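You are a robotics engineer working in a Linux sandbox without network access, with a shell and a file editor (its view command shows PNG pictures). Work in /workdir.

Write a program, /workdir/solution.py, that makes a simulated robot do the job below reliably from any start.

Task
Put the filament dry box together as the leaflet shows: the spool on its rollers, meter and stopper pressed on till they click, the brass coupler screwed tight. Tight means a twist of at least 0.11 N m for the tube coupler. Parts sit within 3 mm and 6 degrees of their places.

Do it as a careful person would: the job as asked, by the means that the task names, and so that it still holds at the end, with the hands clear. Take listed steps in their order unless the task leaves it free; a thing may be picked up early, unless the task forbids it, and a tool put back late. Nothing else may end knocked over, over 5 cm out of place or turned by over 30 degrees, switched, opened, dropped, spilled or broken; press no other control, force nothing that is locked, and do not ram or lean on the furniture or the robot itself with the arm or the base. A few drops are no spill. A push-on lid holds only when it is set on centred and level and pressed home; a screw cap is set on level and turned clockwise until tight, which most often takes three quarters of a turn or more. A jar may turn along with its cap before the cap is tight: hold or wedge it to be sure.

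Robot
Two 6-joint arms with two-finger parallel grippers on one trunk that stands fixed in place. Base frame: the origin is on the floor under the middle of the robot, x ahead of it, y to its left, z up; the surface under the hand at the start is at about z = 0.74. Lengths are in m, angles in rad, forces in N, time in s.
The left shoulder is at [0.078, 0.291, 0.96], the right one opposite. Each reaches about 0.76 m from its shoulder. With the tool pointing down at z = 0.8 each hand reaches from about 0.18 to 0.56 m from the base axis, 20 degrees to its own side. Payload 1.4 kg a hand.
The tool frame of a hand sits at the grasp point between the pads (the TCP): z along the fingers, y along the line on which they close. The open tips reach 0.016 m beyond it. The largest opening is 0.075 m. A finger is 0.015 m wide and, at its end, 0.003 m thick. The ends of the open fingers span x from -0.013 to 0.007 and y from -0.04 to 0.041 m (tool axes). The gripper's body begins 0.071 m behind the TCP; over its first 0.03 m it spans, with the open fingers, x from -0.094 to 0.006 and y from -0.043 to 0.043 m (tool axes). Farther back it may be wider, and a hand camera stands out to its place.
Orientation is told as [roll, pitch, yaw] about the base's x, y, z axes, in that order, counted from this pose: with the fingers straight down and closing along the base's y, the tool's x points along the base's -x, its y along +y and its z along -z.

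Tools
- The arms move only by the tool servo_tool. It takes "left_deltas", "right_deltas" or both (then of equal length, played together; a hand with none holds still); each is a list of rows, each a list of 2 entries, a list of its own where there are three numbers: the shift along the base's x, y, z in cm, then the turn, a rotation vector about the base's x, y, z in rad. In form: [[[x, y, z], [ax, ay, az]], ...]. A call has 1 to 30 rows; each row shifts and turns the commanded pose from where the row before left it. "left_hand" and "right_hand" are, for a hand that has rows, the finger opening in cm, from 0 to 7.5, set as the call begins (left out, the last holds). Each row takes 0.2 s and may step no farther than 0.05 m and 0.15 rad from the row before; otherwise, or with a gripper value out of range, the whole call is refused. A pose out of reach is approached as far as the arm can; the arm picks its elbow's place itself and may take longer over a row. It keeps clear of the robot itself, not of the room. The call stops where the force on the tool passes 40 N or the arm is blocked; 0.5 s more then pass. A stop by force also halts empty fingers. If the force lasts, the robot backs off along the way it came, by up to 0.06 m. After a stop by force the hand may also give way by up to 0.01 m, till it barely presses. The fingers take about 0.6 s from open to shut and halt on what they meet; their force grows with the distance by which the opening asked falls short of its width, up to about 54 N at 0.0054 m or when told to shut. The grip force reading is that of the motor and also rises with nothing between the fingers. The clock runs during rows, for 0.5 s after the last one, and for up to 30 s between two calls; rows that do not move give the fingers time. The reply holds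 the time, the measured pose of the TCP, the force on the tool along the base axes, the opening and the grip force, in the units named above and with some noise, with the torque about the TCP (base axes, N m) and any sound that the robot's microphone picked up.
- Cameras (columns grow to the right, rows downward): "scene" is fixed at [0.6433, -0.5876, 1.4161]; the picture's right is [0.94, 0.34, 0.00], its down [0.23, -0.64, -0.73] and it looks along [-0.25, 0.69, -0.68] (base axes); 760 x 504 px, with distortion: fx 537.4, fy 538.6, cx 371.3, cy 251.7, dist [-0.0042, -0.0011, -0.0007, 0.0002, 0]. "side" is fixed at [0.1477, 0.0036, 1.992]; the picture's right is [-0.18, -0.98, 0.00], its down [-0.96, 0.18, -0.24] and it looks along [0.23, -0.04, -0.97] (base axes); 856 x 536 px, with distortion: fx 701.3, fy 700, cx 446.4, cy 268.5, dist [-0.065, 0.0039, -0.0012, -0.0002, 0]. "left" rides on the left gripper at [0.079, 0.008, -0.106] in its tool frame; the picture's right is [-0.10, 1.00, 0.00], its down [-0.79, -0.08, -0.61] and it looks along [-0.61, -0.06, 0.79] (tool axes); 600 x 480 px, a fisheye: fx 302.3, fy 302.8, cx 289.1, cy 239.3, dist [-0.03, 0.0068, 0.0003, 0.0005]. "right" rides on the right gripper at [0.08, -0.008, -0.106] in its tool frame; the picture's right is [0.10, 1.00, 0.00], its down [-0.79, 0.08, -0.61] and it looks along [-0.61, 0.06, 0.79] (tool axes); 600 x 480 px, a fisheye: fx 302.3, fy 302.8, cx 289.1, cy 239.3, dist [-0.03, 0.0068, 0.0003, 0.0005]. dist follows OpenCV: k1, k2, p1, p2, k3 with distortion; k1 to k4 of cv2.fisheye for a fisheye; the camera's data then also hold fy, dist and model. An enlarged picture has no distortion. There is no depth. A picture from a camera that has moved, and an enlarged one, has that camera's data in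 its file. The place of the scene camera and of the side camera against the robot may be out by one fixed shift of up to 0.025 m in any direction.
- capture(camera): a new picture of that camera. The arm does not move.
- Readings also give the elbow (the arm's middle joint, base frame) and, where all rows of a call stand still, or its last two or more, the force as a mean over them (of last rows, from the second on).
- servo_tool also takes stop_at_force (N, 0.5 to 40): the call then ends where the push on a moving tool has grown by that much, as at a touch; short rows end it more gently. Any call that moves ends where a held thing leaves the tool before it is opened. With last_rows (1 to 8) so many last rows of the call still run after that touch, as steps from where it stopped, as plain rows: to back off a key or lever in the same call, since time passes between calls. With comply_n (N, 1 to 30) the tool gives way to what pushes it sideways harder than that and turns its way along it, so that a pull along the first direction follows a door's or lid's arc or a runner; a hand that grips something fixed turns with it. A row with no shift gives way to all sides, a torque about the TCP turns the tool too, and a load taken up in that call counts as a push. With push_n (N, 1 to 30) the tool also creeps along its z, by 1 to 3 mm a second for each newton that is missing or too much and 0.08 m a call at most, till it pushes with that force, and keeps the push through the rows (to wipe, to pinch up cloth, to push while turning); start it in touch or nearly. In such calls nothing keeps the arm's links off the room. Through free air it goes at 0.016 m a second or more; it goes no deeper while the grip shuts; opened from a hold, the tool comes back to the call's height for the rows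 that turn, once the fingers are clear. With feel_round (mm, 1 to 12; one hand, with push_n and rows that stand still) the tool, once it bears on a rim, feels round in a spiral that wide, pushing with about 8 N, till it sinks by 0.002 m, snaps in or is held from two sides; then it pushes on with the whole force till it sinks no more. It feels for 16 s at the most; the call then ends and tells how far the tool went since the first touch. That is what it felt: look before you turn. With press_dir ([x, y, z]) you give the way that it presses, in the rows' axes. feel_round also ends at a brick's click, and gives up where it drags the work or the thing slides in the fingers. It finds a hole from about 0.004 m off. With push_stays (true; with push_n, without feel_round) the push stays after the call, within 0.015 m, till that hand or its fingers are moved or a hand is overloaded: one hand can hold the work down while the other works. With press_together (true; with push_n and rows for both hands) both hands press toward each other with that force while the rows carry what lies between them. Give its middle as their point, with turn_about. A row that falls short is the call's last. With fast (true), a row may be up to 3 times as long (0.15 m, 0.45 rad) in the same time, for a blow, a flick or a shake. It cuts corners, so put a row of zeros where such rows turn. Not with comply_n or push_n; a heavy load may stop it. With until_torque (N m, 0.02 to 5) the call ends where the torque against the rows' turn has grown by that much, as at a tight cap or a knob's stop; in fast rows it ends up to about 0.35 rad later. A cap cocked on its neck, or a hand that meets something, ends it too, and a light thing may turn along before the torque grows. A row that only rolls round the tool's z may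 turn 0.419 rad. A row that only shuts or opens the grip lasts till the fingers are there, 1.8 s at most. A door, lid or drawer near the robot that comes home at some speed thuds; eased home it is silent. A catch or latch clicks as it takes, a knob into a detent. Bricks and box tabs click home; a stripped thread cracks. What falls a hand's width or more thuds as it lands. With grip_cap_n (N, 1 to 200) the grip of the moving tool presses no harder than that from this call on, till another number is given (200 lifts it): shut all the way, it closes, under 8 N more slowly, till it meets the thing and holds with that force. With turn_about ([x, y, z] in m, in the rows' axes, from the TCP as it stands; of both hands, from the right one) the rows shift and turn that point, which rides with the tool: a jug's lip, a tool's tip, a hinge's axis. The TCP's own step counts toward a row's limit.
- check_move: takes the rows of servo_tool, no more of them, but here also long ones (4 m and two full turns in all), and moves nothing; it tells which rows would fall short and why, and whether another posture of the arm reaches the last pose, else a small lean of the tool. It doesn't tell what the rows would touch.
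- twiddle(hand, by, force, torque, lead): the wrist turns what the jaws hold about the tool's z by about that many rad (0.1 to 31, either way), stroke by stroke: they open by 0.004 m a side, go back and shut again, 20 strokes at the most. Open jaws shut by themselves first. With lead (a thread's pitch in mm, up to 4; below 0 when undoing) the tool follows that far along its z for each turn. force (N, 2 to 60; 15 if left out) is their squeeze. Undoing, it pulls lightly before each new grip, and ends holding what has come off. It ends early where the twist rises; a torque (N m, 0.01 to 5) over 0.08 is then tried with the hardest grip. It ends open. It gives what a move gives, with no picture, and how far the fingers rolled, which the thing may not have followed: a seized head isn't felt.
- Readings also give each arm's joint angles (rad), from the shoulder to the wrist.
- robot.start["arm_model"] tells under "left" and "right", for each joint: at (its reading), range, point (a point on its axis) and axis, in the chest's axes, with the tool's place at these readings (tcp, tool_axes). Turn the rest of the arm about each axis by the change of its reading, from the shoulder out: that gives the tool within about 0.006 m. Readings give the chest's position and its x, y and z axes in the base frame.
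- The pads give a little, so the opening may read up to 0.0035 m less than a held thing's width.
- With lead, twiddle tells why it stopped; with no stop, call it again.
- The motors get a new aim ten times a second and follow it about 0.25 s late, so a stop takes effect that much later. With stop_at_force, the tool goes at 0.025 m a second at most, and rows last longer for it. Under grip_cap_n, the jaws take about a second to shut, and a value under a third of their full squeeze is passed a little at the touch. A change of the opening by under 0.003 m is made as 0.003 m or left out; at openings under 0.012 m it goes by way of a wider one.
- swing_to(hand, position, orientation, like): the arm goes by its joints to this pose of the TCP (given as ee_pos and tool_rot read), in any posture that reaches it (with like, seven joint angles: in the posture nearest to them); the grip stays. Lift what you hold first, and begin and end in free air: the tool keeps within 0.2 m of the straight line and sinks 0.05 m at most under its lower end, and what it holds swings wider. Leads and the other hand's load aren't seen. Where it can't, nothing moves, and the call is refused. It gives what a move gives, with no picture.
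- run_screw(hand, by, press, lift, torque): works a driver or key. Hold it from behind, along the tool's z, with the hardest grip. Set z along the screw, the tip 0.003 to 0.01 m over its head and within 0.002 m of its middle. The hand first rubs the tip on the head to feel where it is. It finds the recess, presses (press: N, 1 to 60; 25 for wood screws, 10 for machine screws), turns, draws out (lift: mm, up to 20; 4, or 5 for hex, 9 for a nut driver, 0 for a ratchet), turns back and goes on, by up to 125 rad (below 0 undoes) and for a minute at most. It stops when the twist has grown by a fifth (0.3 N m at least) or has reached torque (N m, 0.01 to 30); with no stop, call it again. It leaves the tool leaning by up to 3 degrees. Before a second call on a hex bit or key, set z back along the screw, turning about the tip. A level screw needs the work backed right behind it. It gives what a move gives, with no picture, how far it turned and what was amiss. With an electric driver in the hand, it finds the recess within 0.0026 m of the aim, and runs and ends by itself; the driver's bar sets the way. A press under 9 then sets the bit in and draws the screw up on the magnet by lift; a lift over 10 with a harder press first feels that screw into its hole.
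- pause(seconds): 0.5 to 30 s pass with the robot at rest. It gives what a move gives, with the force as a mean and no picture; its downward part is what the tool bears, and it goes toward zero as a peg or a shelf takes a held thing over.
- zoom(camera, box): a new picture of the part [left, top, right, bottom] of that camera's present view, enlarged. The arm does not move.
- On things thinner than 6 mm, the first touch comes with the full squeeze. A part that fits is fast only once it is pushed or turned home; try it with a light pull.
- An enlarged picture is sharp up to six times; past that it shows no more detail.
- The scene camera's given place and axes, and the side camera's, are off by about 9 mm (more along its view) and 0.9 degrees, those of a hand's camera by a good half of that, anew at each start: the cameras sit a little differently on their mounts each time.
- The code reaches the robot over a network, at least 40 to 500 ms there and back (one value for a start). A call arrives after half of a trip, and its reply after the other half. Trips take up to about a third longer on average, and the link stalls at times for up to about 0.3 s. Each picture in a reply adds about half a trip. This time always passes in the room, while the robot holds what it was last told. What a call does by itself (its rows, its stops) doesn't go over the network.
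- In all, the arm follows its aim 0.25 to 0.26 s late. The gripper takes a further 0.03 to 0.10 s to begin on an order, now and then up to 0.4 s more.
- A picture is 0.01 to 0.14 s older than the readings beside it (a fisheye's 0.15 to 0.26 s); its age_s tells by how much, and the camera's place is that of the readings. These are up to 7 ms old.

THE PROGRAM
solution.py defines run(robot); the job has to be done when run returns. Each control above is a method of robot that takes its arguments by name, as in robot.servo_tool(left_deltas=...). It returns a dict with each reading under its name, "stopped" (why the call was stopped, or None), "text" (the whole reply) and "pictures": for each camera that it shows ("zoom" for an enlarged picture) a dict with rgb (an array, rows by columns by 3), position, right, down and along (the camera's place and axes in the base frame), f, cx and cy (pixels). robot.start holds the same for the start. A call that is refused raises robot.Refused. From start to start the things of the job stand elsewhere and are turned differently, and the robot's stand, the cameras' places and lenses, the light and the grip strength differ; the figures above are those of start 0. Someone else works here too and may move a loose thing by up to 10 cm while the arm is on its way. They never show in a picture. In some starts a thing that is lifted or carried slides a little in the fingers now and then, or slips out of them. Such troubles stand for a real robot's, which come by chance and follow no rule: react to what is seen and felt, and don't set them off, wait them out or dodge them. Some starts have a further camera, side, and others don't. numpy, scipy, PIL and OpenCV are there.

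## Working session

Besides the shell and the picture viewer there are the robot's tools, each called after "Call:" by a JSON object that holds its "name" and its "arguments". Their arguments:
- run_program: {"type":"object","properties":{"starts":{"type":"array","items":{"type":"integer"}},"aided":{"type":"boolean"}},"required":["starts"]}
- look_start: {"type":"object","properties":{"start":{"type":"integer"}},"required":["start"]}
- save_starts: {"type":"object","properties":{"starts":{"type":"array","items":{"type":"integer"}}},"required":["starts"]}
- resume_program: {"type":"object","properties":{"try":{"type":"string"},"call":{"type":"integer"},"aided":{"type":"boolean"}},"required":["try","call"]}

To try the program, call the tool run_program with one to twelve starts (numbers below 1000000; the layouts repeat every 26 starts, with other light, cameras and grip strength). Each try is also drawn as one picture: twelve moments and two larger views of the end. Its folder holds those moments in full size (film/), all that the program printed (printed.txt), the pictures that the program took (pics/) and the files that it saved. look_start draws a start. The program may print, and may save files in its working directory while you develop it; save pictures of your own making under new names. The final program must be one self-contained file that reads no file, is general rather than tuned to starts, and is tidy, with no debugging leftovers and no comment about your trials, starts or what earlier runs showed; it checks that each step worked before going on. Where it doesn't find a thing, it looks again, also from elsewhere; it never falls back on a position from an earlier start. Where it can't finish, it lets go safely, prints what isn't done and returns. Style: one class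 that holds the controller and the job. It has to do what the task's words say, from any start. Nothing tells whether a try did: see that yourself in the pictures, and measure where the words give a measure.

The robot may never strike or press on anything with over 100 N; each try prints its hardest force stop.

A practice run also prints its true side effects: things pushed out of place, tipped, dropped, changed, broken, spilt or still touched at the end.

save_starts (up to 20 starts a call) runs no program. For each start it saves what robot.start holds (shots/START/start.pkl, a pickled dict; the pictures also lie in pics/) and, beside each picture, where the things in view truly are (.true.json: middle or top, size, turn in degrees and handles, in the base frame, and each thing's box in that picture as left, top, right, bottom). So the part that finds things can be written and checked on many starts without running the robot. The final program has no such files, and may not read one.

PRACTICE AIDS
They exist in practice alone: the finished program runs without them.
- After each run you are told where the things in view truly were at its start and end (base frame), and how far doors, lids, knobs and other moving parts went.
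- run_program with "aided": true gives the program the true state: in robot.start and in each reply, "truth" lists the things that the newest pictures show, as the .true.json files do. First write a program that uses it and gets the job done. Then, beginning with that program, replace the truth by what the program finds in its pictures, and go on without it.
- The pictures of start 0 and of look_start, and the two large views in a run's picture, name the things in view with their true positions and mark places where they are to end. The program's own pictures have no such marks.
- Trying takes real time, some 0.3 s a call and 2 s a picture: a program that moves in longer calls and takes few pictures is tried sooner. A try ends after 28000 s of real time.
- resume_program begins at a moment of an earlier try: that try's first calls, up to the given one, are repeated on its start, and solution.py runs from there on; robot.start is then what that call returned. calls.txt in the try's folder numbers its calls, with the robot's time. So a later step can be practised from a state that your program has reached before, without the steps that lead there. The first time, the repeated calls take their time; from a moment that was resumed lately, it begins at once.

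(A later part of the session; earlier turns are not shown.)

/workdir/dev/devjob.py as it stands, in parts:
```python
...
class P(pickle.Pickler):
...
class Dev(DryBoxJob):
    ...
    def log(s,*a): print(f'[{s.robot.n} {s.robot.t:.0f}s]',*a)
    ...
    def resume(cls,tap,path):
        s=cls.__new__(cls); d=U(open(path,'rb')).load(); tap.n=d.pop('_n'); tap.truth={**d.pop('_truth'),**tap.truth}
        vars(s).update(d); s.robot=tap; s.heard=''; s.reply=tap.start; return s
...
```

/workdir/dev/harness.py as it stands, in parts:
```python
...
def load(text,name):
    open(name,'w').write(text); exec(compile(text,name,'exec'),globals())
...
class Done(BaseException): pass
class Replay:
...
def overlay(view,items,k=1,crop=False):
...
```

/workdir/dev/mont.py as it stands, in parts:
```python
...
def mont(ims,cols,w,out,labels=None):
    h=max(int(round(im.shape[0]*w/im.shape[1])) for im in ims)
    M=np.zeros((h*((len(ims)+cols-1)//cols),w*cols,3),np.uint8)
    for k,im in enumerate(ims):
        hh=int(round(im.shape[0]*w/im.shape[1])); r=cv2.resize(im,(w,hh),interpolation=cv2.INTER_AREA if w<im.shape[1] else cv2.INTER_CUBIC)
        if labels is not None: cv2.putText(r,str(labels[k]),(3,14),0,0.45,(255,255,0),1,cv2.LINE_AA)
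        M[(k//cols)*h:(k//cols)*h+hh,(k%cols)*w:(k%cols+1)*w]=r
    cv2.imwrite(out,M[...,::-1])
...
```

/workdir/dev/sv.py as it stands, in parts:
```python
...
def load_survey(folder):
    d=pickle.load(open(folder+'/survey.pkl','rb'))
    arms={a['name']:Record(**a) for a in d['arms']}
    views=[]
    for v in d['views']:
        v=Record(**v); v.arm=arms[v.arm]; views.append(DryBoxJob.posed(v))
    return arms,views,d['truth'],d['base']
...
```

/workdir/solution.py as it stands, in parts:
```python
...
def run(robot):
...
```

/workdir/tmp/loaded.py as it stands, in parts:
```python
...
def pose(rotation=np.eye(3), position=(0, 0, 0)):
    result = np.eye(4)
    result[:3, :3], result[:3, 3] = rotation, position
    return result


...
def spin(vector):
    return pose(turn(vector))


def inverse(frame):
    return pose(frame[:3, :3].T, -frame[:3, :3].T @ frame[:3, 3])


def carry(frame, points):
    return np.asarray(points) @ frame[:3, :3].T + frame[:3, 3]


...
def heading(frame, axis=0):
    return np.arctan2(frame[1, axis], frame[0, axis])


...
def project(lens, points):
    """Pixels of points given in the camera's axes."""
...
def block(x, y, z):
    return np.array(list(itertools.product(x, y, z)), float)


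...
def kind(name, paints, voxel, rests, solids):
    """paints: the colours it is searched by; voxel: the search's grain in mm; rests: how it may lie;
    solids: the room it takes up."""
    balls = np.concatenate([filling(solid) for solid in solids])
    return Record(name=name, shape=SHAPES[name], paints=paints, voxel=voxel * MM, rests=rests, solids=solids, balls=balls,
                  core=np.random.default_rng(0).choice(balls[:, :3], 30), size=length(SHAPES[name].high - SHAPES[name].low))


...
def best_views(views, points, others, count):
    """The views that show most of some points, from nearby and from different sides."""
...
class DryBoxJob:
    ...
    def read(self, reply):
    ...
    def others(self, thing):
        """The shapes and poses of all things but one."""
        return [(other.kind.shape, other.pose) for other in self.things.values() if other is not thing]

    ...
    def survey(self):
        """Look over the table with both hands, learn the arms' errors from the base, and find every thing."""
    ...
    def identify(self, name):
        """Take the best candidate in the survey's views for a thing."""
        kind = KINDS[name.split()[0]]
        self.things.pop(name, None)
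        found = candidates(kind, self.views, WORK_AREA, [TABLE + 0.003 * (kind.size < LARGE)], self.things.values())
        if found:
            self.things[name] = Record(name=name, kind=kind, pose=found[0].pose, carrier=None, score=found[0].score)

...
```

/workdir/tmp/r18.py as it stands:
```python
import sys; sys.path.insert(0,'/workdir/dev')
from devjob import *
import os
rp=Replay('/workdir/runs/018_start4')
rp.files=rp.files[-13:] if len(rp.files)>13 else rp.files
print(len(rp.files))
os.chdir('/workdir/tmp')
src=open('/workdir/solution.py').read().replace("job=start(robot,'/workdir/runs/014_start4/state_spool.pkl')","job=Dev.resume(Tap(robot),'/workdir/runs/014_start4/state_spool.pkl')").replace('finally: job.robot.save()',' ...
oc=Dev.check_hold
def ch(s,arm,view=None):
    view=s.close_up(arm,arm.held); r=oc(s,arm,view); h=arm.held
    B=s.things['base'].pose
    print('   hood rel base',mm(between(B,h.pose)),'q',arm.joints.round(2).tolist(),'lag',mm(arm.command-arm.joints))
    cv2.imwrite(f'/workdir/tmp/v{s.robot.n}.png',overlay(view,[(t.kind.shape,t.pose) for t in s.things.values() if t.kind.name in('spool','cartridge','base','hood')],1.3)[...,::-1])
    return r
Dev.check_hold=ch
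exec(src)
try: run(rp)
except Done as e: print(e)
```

View /workdir/tmp/m.png

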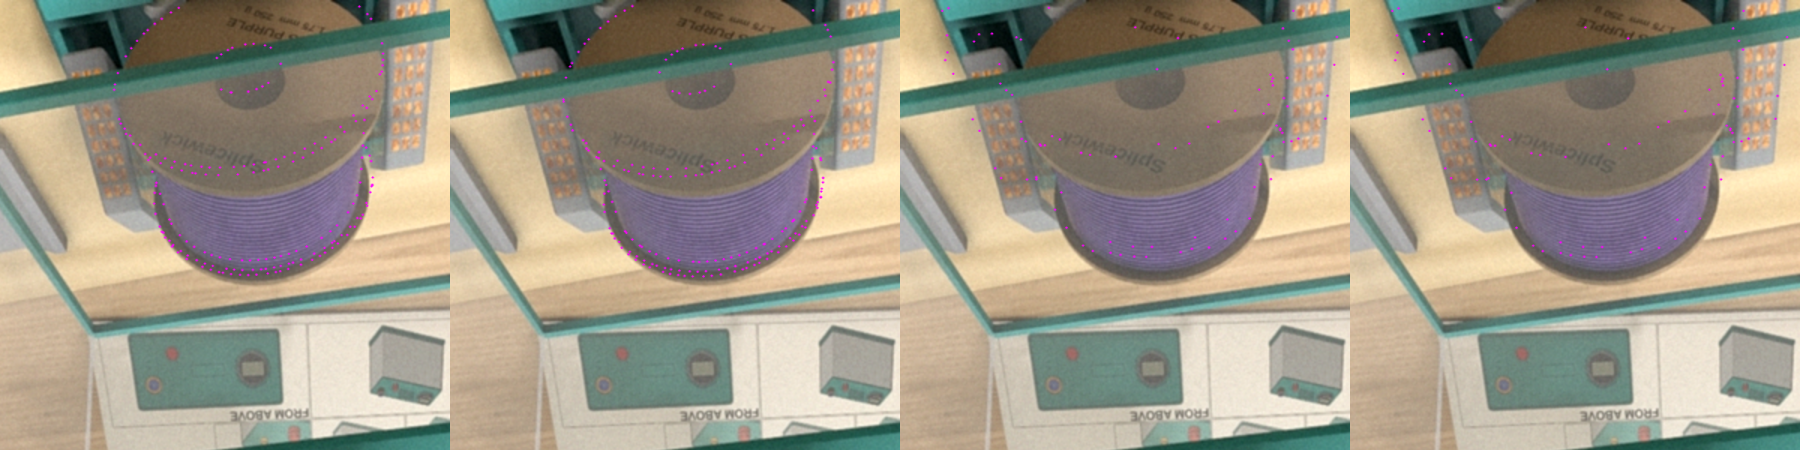

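```bash
cd /workdir; grep -A12 "TAKE spool" runs/014_start4/log.txt | cut -c1-170; sed -n 192,202p runs/014_start4/log.txt | cut -c1-170; cat > tmp/r18c.py <<'E'
exec(open('/workdir/tmp/r18.py').read().split('oc=Dev.check_hold')[0])
ol=Dev.look_at; ims=[]
def la(s,arm,*a):
    view=ol(s,arm,*a)
    if s.robot.n in(375,380,385):
        print(s.robot.n,arm.joints.round(2).tolist())
        ims.append(overlay(view,[(t.kind.shape,t.pose) for t in s.things.values() if t.kind.name in('stopper','coupler','meter','base')],2))
    if s.robot.n>385: raise Done()
    return view
Dev.look_at=la
exec(src)
try: run(rp)
except Done as e: print(e)
mont([ims[0][500:900,200:900],ims[1][350:750,150:850],ims[2][380:780,150:850]],3,600,'/workdir/tmp/m.png')
E
python3 tmp/r18c.py | grep -v '^\['
```

```text
[335 541s] TAKE spool right cost 0.25 width 44 tilt 13
[338 552s]   refit spool sup 0.35 seen 0.57 moved [ -0.1   1.4  -0.7 -22.    3.5   1.3]
[339 554s]   settle [ 0.8 -1.   0.8] -> [ 0.8 -1.   0.8  3.   2.1  2.9] 0 steps
[341 556s]   refit spool sup 0.44 seen 0.44 moved [ 0.2  0.5 -0.5  3.  -0.3  2.7]
[344 560s]   settle [-3.1  1.4 -1.9] -> [  0.3  -0.4  -2.6 -10.1  -9.6  -6.5] 3 steps
[347 564s]   hold open 44.1 sup 0.45 seen 0.39 moved [ 1.1  0.1 -0.5 -6.9 21.7  6.4] F [ 0.4 -0.4 -4.9]
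[350 575s]   hold open 44.1 sup 0.34 seen 0.40 moved [ 0.3 -0.2  0.3  2.  10.4  2.9] F [-1.2 -0.5 -2.2]
[351 575s]   refit base sup 0.36 seen 0.20 moved [ 0.6  0.2 -1.6  2.7  2.6 -1.7]
[358 585s]   settle [0.6 0.3 1.3] -> [-1.1 -1.  -0.4 -7.   2.8 -2.6] 6 steps
[359 585s]   hold open 44.1 sup 0.31 seen 0.40 moved [-0.  -0.1 -0.2  1.6 -2.3  1.8] F [ 3.5  2.3 -3.2]
[360 585s]   refit base sup 0.36 seen 0.20 moved [ 0.6 -0.2  1.3 -1.9  0.2 -0.7]
[366 593s]   settle [ 0.1 -0.5 -2.3] -> [  0.8  -0.5   0.5 -10.1   0.5  -1.6] 6 steps
[367 596s]   lower: above -0.9 moved [  1.9   1.7 -31.  -10.9  -1.7  -5.6] F [ 0.8 -0.2 -0.8]
[405 662s]   settle [1.2 2.1 1.1] -> [ 0.4 -0.8  0.3 -1.5  3.1  2.1] 3 steps
[408 666s]   hold open 44.1 sup 0.43 seen 0.72 moved [ 0.5 -2.6  0.2 11.4 -5.3 -9.7] F [-0.2  0.4 -4.9]
[411 674s]   hold open 44.1 sup 0.43 seen 0.72 moved [ 0.  -0.1  0.2 -0.4  1.2  0.7] F [-4.   4.2 -6.4]
[412 674s]   refit base sup 0.00 seen 0.00 moved [0. 0. 0. 0. 0. 0.]
[419 684s]   settle [ 6.3 -0.6  6.3] -> [  0.9  -2.1   3.4   8.   10.1 -18.5] 6 steps
[420 684s]   hold open 44.1 sup 0.43 seen 0.71 moved [ 0.  -0.   0.  -0.6  0.3 -0.4] F [ 0.9 -1.5 -3.5]
[421 684s]   refit base sup 0.00 seen 0.00 moved [0. 0. 0. 0. 0. 0.]
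[426 691s]   settle [ 1.3 -2.2 -2.8] -> [-0.2  0.  -0.6  5.6  9.9 24. ] 5 steps
[428 703s]   lower: above 2.4 moved [   1.7   -1.2 -139.1    5.2    4.6   28.6] F [ 0.4 -0.1 -0.9]
[432 707s]   refit base sup 0.28 seen 0.11 moved [ 1.1  0.1  0.5 -2.3  0.5  5.2]
[432 707s]   refit hood sup 0.66 seen 0.47 moved [ -3.2  -0.1   0.5 -12.   10.6  -0.9]
11
375 [0.05, 0.52, 1.33, 1.28, -0.66, 1.63]
380 [-0.02, 0.52, 1.47, 1.06, -0.68, 1.53]
385 [-0.02, 0.51, 1.38, 1.18, -0.64, 1.53]
```

View /workdir/tmp/m.png

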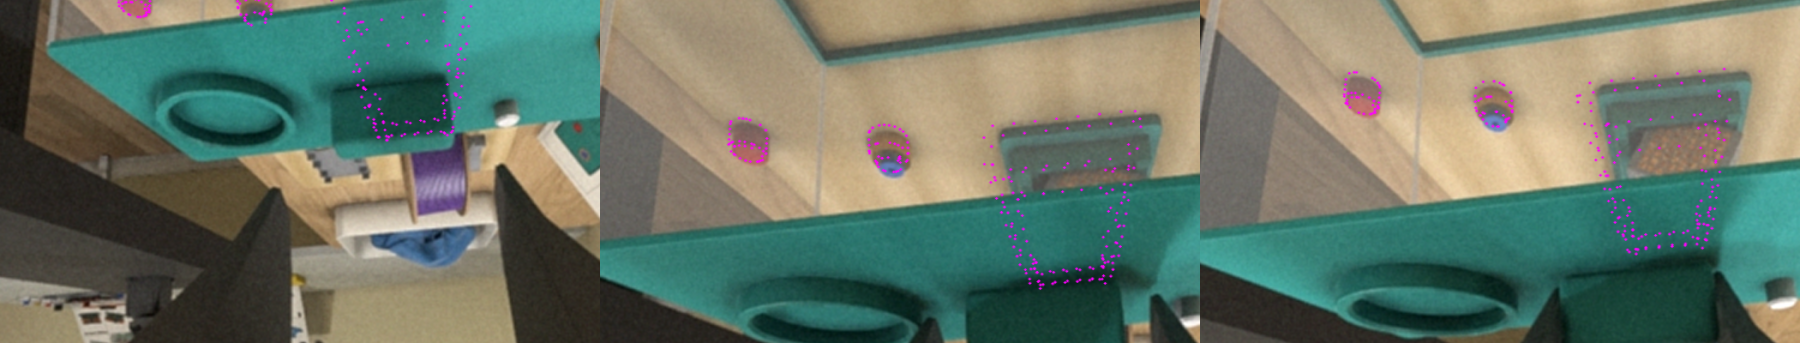

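```bash
cd /workdir; ls runs/018_start4/pics | head -4; python3 - <<'E'
import sys; sys.path.insert(0,'/workdir/dev')
from devjob import *
a=Replay('runs/014_start4'); n=sum(len(r.get('pictures') or {}) for _,_,r in a.log[:371] if not isinstance(r,str)); print(a.files[n-1])
fs=sorted(glob.glob('runs/018_start4/pics/*.png'))
mont([cv2.imread(f)[...,::-1] for f in(a.files[n-1],fs[0])],2,500,'tmp/m.png')
b=pickle.load(open('runs/018_start4/tape.pkl','rb'))['start']
print(a.log[370][2]['pictures']['zoom']['position'],b['pictures']['zoom']['position'],b.get('t'),a.log[369][2]['t'])
for r in(a.log[370][2],b): print([(t['name'],t['centre']) for t in r['truth']])
E
sed -n '120,174p' runs/014_start4/log.txt | grep -v settle | cut -c1-200 | tail -22
```

```text
415_zoom.json
415_zoom.png
420_zoom.json
420_zoom.png
runs/014_start4/pics/412_zoom.png
[ 0.5 -0.1  1. ] [ 0.5 -0.1  1. ] 602.2 600.7
[('roller base', [0.487, 0.019, 0.76]), ('spool roller', [0.487, 0.055, 0.768]), ('desiccant cartridge', [0.487, -0.059, 0.783]), ('spool roller', [0.487, -0.017, 0.768]), ('desiccant cartridge', [0.487, 0.097, 0.783]), ('sample spool', [0.488, 0.019, 0.825]), ('clear hood', [0.475, 0.223, 0.829]), ('humidity meter', [0.322, 0.285, 0.754]), ('outlet stopper', [0.314, 0.135, 0.754]), ('tube coupler', [0.385, 0.116, 0.755]), ('dry box kit board', [0.456, 0.017, 0.743]), ('spool cradle', [0.543, -0.181, 0.753]), ('roller rest', [0.386, -0.18, 0.752]), ('dry box leaflet', [0.762, 0.033, 0.873]), ('folded blue t-shirt', [0.455, 0.445, 0.771]), ('folded blue t-shirt', [0.465, 0.45, 0.75])]
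[('roller base', [0.497, 0.018, 0.76]), ('spool roller', [0.498, 0.055, 0.768]), ('desiccant cartridge', [0.509, -0.06, 0.791]), ('spool roller', [0.496, -0.018, 0.768]), ('desiccant cartridge', [0.502, 0.097, 0.789]), ('sample spool', [0.495, 0.019, 0.827]), ('clear hood', [0.475, 0.223, 0.829]), ('humidity meter', [0.322, 0.285, 0.754]), ('outlet stopper', [0.314, 0.135, 0.754]), ('tube coupler', [0.385, 0.116, 0.755]), ('dry box kit board', [0.456, 0.017, 0.743]), ('spool cradle', [0.543, -0.181, 0.753]), ('roller rest', [0.386, -0.18, 0.752]), ('dry box leaflet', [0.762, 0.033, 0.873]), ('folded blue t-shirt', [0.455, 0.445, 0.771]), ('folded blue t-shirt', [0.465, 0.45, 0.75])]
[317 520s]   hold open 49.5 sup 0.22 seen 0.62 moved [0. 0. 0. 0. 0. 0.] F [-0.1  0.3  1.1]
[318 520s]   refit base sup 0.17 seen 0.16 moved [-0.8 -0.9 -0.4 -0.4  0.3  2.1]
[324 527s]   hold open 49.5 sup 0.38 seen 0.61 moved [  2.4   0.3   2.7 -14.1  12.9  13.5] F [ 3.2  1.3 -1.3]
[325 527s]   refit base sup 0.57 seen 0.16 moved [-0.3 -3.  -1.4  7.3  8.5 -4.2]
[331 537s]   lower: above -0.6 moved [ -0.2  -2.3 -21.2  35.9  -1.9  10.1] F [ 0.7 -0.1  3.2]
[335 541s]   refit base sup 0.57 seen 0.25 moved [-0.2  0.9  1.1 10.3  9.4  0.1]
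[335 541s]   refit cartridge 2 sup 0.38 seen 0.42 moved [-0.5  0.   0.3 25.5  3.7  1.9]
[335 541s] PLACED cartridge 2 [ 1.4 25.5] [([78.0, -1.4, 37.5], 180.0, 0), ([-78.0, 1.4, 37.5], 0.0, 0)]
[335 541s] checkpoint cartridge2
[335 541s] TAKE spool right cost 0.25 width 44 tilt 13
[338 552s]   refit spool sup 0.35 seen 0.57 moved [ -0.1   1.4  -0.7 -22.    3.5   1.3]
[341 556s]   refit spool sup 0.44 seen 0.44 moved [ 0.2  0.5 -0.5  3.  -0.3  2.7]
[347 564s]   hold open 44.1 sup 0.45 seen 0.39 moved [ 1.1  0.1 -0.5 -6.9 21.7  6.4] F [ 0.4 -0.4 -4.9]
[350 575s]   hold open 44.1 sup 0.34 seen 0.40 moved [ 0.3 -0.2  0.3  2.  10.4  2.9] F [-1.2 -0.5 -2.2]
[351 575s]   refit base sup 0.36 seen 0.20 moved [ 0.6  0.2 -1.6  2.7  2.6 -1.7]
[359 585s]   hold open 44.1 sup 0.31 seen 0.40 moved [-0.  -0.1 -0.2  1.6 -2.3  1.8] F [ 3.5  2.3 -3.2]
[360 585s]   refit base sup 0.36 seen 0.20 moved [ 0.6 -0.2  1.3 -1.9  0.2 -0.7]
[367 596s]   lower: above -0.9 moved [  1.9   1.7 -31.  -10.9  -1.7  -5.6] F [ 0.8 -0.2 -0.8]
[371 601s]   refit base sup 0.32 seen 0.23 moved [-0.8  0.6 -0.6  1.3 -1.3  2.3]
[371 601s]   refit spool sup 0.43 seen 0.56 moved [-0.2 -0.9  0.6 -2.1  2.   5.6]
[371 601s] PLACED spool [1.6 2.1] [([0.0, 1.0, 79.5], 180.0, 39)]
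[371 601s] checkpoint spool
```

View /workdir/tmp/m.png

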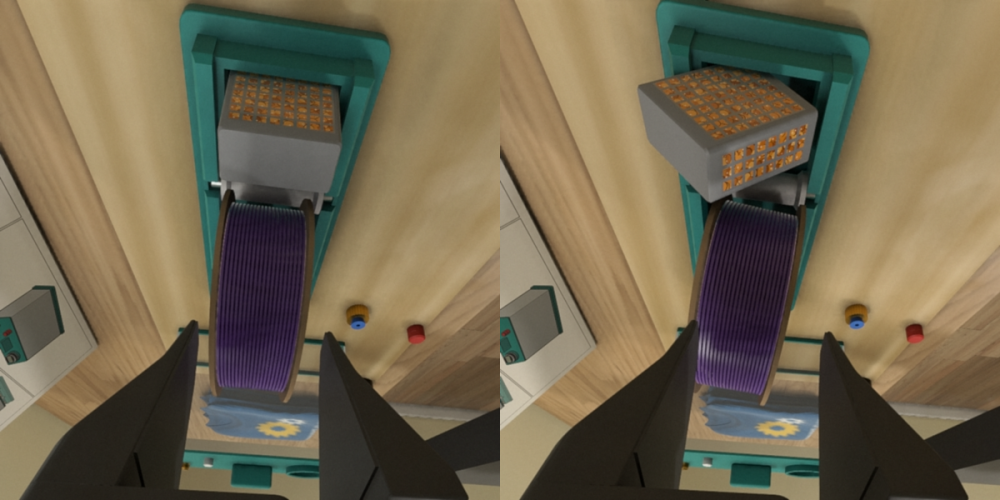

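```bash
cd /workdir
cat dev/sv.py; cat tmp/p1.py; python3 - <<'E'
import json,glob
for s in range(26):
    T=json.load(open(glob.glob(f'/workdir/shots/{s}/pics/*scene.true.json')[0]))
    T=T if isinstance(T,list) else T['things']
    b=[t for t in T if 'board' in t['name']][0]
    print(s,'board',b['centre'][:2],b['yaw'],[(t['name'][:12],t['centre'],t['size']) for t in T if 'folded' in t['name']][:1],set(t['name'] for t in T)-{'roller base','clear hood','sample spool','spool roller','desiccant cartridge','humidity meter','outlet stopper','tube coupler','dry box leaflet','shirt basket','dry box kit board','spool cradle','roller rest','folded blue t-shirt','blue t-shirt'})
E
```

```text
from harness import *
def load_survey(folder):
    d=pickle.load(open(folder+'/survey.pkl','rb'))
    arms={a['name']:Record(**a) for a in d['arms']}
    views=[]
    for v in d['views']:
        v=Record(**v); v.arm=arms[v.arm]; views.append(DryBoxJob.posed(v))
    return arms,views,d['truth'],d['base']
def aligned(truth,base):
    t=truth['base'][0]; d=(heading(base)-t['yaw']*DEG+np.pi/2)%np.pi-np.pi/2
    A=standing([*base[:2,3],0],d)@inverse(standing([*t['centre'][:2],0],0))
    return {k:[dict(x,centre=carry(A,x['centre']),yaw=x['yaw']+d/DEG) for x in v] for k,v in truth.items()}
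def offline(folder):
    """a job with the survey's state and no robot"""
    arms,views,truth,base=load_survey(folder); job=DryBoxJob.__new__(DryBoxJob)
    job.arms=[arms['left'],arms['right']]; job.views=views; job.random=np.random.default_rng(0); job.surveyed=True
    job.things={'base':Record(name='base',kind=KINDS['base'],pose=base,carrier=None)}
    p=folder+'/ident.pkl'
    if not os.path.exists(p):
        for n in ("hood","leaflet", "spool", "basket", "meter", "stopper", "coupler", "roller 1", "roller 2", "cartridge 1", "cartridge 2"): job.identify(n)
        pickle.dump({n:t.pose for n,t in job.things.items()},open(p,'wb'))
    job.things={n:Record(name=n,kind=KINDS[n.split()[0]],pose=f,carrier=None) for n,f in pickle.load(open(p,'rb')).items()}
    return job
import sys; sys.path.insert(0,'/workdir/dev')
from sv import *
for s in sys.argv[1:]:
    job=offline(f'runs/011_start{s}'); line=f'{s:>2} '; t0=time.process_time()
    for n in ("roller 1","roller 2","cartridge 1","cartridge 2","spool","hood","stopper","meter","coupler"):
        th=job.things[n]; c,ss=SEATS[th.kind.name]; c=job.things[c]
        if n[-1] in '12': ss=[ss[int(n[-1])-1]]
        P=job.plans(th,[c.pose@x for x in ss])
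        if P:
            p=P[0]; a=th.pose@p.grip; g=[x for x in range(len(th.kind.grips.tools))]
            line+=f'| {n[:4]} {p.arm.name[0]} {p.cost:.1f} n{len(P)} t{np.arccos(-a[2,2])/DEG:.0f} '; th.pose=p.goal
        else: line+=f'| {n[:4]} NONE '; th.pose=c.pose@ss[0]
    print(line,round(time.process_time()-t0))
0 board [0.46, -0.05] -90.0 [('folded blue ', [0.455, 0.395, 0.771], [0.189, 0.229, 0.021])] set()
1 board [0.413, 0.008] -89.0 [('folded blue ', [0.405, 0.445, 0.771], [0.189, 0.229, 0.021])] set()
2 board [0.46, 0.0] -90.0 [('folded blue ', [0.455, 0.445, 0.771], [0.189, 0.229, 0.021])] set()
3 board [0.447, 0.003] -91.0 [('folded blue ', [0.455, 0.445, 0.771], [0.189, 0.229, 0.021])] set()
4 board [0.456, 0.017] -88.0 [('folded blue ', [0.455, 0.445, 0.771], [0.189, 0.229, 0.021])] set()
5 board [0.401, 0.003] -88.0 [('folded blue ', [0.405, 0.445, 0.771], [0.189, 0.229, 0.021])] set()
6 board [0.426, -0.152] -90.0 [('folded blue ', [0.405, 0.295, 0.771], [0.189, 0.229, 0.021])] set()
7 board [0.455, 0.048] -88.0 [('folded blue ', [0.455, 0.495, 0.771], [0.189, 0.229, 0.021])] set()
8 board [0.355, -0.046] -88.0 [('folded blue ', [0.355, 0.395, 0.771], [0.189, 0.229, 0.021])] set()
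9 board [0.51, 0.0] -90.0 [('folded blue ', [0.505, 0.445, 0.771], [0.189, 0.229, 0.021])] set()
10 board [0.41, -0.05] -90.0 [('folded blue ', [0.405, 0.395, 0.771], [0.189, 0.229, 0.021])] set()
11 board [0.462, 0.012] -91.0 [('folded blue ', [0.455, 0.445, 0.771], [0.189, 0.229, 0.021])] set()
12 board [0.409, -0.144] -91.0 [('folded blue ', [0.405, 0.295, 0.771], [0.189, 0.229, 0.021])] set()
13 board [0.41, 0.05] -90.0 [('folded blue ', [0.405, 0.495, 0.771], [0.189, 0.229, 0.021])] set()
14 board [0.357, 0.001] -89.0 [('folded blue ', [0.355, 0.445, 0.771], [0.189, 0.229, 0.021])] set()
15 board [0.41, 0.0] -90.0 [('folded blue ', [0.405, 0.445, 0.771], [0.189, 0.229, 0.021])] set()
16 board [0.445, -0.106] -89.0 [('folded blue ', [0.455, 0.345, 0.771], [0.189, 0.229, 0.021])] set()
17 board [0.416, -0.181] -88.0 [('folded blue ', [0.405, 0.295, 0.771], [0.189, 0.229, 0.021])] set()
18 board [0.345, -0.034] -92.0 [('folded blue ', [0.355, 0.395, 0.771], [0.189, 0.229, 0.021])] set()
19 board [0.36, -0.05] -90.0 [('folded blue ', [0.355, 0.395, 0.771], [0.189, 0.229, 0.021])] set()
20 board [0.45, -0.106] -92.0 [('folded blue ', [0.455, 0.345, 0.771], [0.189, 0.229, 0.021])] set()
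21 board [0.41, -0.1] -90.0 [('folded blue ', [0.405, 0.345, 0.771], [0.189, 0.229, 0.021])] set()
22 board [0.393, -0.155] -93.0 [('folded blue ', [0.405, 0.295, 0.771], [0.189, 0.229, 0.021])] set()
23 board [0.36, -0.06] -91.0 [('folded blue ', [0.355, 0.395, 0.771], [0.189, 0.229, 0.021])] set()
24 board [0.456, -0.096] -89.0 [('folded blue ', [0.455, 0.345, 0.771], [0.189, 0.229, 0.021])] set()
25 board [0.462, -0.098] -89.0 [('folded blue ', [0.455, 0.345, 0.771], [0.189, 0.229, 0.021])] set()
```

```bash
cd /workdir; mkdir -p states; cat > tmp/conv.py <<'E'
import sys; sys.path.insert(0,'/workdir/dev')
from devjob import *
from sv import load_survey
s=sys.argv[1]; folder=f'/workdir/runs/011_start{s}'
arms,views,truth,base=load_survey(folder); job=Dev.__new__(Dev)
job.arms=[arms['left'],arms['right']]; job.views=views; job.random=np.random.default_rng(0); job.board=None; job.lost=[]; job.unseen=[]; job.sightings=[]
for a in job.arms: a.engaged=False; a.load=0.0
job.things={n:Record(name=n,kind=KINDS[n.split()[0]],pose=f,carrier=None) for n,f in pickle.load(open(folder+'/ident.pkl','rb')).items()}
job.identify('board'); job.board=job.things.pop('board')
for v in views: v.cache={}
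d=dict(vars(job)); d['_n']=0; d['_truth']=truth
P(open(f'/workdir/states/{s}.pkl','wb')).dump(d); print(s,sorted(vars(job.arms[0])))
E
nproc; for s in 0 1 2 3 8 9 14 16 23; do python3 tmp/conv.py $s | tail -1 | cut -c1-250 & done; wait; for s in 4 13 21 22; do cp runs/014_start$s/state_survey.pkl states/$s.pkl; done; ls states
cat > dev/off.py <<'E'
"""offline jobs from saved survey states"""
from devjob import *
class NoRobot: n=0; t=0; truth={}; start={}
def offline(s):
    r=NoRobot(); r.truth={}; return Dev.resume(r,f'/workdir/states/{s}.pkl' if not str(s).endswith('pkl') else s)
E
cat > tmp/t8.py <<'E'
import sys; sys.path.insert(0,'/workdir/dev')
from off import *
ims=[];labs=[]
for s in (0,1,2,3,4,8,9,13,14,16,21,22,23):
    job=offline(s); T=job.robot.truth; m=job.things['meter']; h=job.things['hood']
    wrap=lambda a:(a+180)%360-180
    print(s,'hood yaw mine-true',round(wrap(heading(h.pose)/DEG-T['hood'][0]['yaw'])),'meter',round(wrap(heading(m.pose)/DEG-T['meter'][0]['yaw'])),'tilt',T['meter'][0]['tilt'])
E
python3 tmp/t8.py
```

```text
2
16 ['command', 'droop', 'engaged', 'errors', 'foot', 'force', 'held', 'joints', 'lens', 'load', 'mount', 'name', 'opening', 'play', 'reading', 'reported_mount', 'side', 'sight', 'size', 'tones', 'torque']
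8 ['command', 'droop', 'engaged', 'errors', 'foot', 'force', 'held', 'joints', 'lens', 'load', 'mount', 'name', 'opening', 'play', 'reading', 'reported_mount', 'side', 'sight', 'size', 'tones', 'torque']
9 ['command', 'droop', 'engaged', 'errors', 'foot', 'force', 'held', 'joints', 'lens', 'load', 'mount', 'name', 'opening', 'play', 'reading', 'reported_mount', 'side', 'sight', 'size', 'tones', 'torque']
1 ['command', 'droop', 'engaged', 'errors', 'foot', 'force', 'held', 'joints', 'lens', 'load', 'mount', 'name', 'opening', 'play', 'reading', 'reported_mount', 'side', 'sight', 'size', 'tones', 'torque']
2 ['command', 'droop', 'engaged', 'errors', 'foot', 'force', 'held', 'joints', 'lens', 'load', 'mount', 'name', 'opening', 'play', 'reading', 'reported_mount', 'side', 'sight', 'size', 'tones', 'torque']
3 ['command', 'droop', 'engaged', 'errors', 'foot', 'force', 'held', 'joints', 'lens', 'load', 'mount', 'name', 'opening', 'play', 'reading', 'reported_mount', 'side', 'sight', 'size', 'tones', 'torque']
23 ['command', 'droop', 'engaged', 'errors', 'foot', 'force', 'held', 'joints', 'lens', 'load', 'mount', 'name', 'opening', 'play', 'reading', 'reported_mount', 'side', 'sight', 'size', 'tones', 'torque']
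14 ['command', 'droop', 'engaged', 'errors', 'foot', 'force', 'held', 'joints', 'lens', 'load', 'mount', 'name', 'opening', 'play', 'reading', 'reported_mount', 'side', 'sight', 'size', 'tones', 'torque']
0 ['command', 'droop', 'engaged', 'errors', 'foot', 'force', 'held', 'joints', 'lens', 'load', 'mount', 'name', 'opening', 'play', 'reading', 'reported_mount', 'side', 'sight', 'size', 'tones', 'torque']
0.pkl
1.pkl
13.pkl
14.pkl
16.pkl
2.pkl
21.pkl
22.pkl
23.pkl
3.pkl
4.pkl
8.pkl
9.pkl
0 hood yaw mine-true -1 meter 179 tilt 11
1 hood yaw mine-true 1 meter -180 tilt 0
2 hood yaw mine-true -1 meter 0 tilt 0
3 hood yaw mine-true 2 meter -179 tilt 0
4 hood yaw mine-true 0 meter 0 tilt 0
8 hood yaw mine-true 0 meter -179 tilt 11
9 hood yaw mine-true 1 meter -2 tilt 0
13 hood yaw mine-true 1 meter 180 tilt 0
14 hood yaw mine-true 0 meter 1 tilt 16
16 hood yaw mine-true 0 meter 1 tilt 0
21 hood yaw mine-true 0 meter -1 tilt 0
22 hood yaw mine-true 2 meter -179 tilt 0
23 hood yaw mine-true -2 meter -2 tilt 0
```

```bash
cd /workdir; cat > tmp/t8.py <<'E'
import sys; sys.path.insert(0,'/workdir/dev')
from off import *
ims=[];labs=[]
for s in (0,1,2,3,4,8,9,13,14,16,21,22,23):
    job=offline(s); T=job.robot.truth; m=job.things['meter']
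    p=m.pose if np.cos(heading(m.pose)-T['meter'][0]['yaw']*DEG)>0 else m.pose@spin(Z*np.pi)
    v=best_views(job.views,carry(p,m.kind.core),job.others(m),1)[0]
    g=block(np.linspace(-17,17,68),np.linspace(11,-11,44),(8,)).reshape(68,44,3).transpose(1,0,2)*MM
    im=cv2.remap(v.rgb,project(v.lens,carry(inverse(v.pose)@p,g)).astype(np.float32),None,cv2.INTER_CUBIC); ims.append(im); labs.append(str(s))
mont(ims,7,200,'/workdir/tmp/m.png',labs)
E
python3 tmp/t8.py
```

```text
(no output)
```

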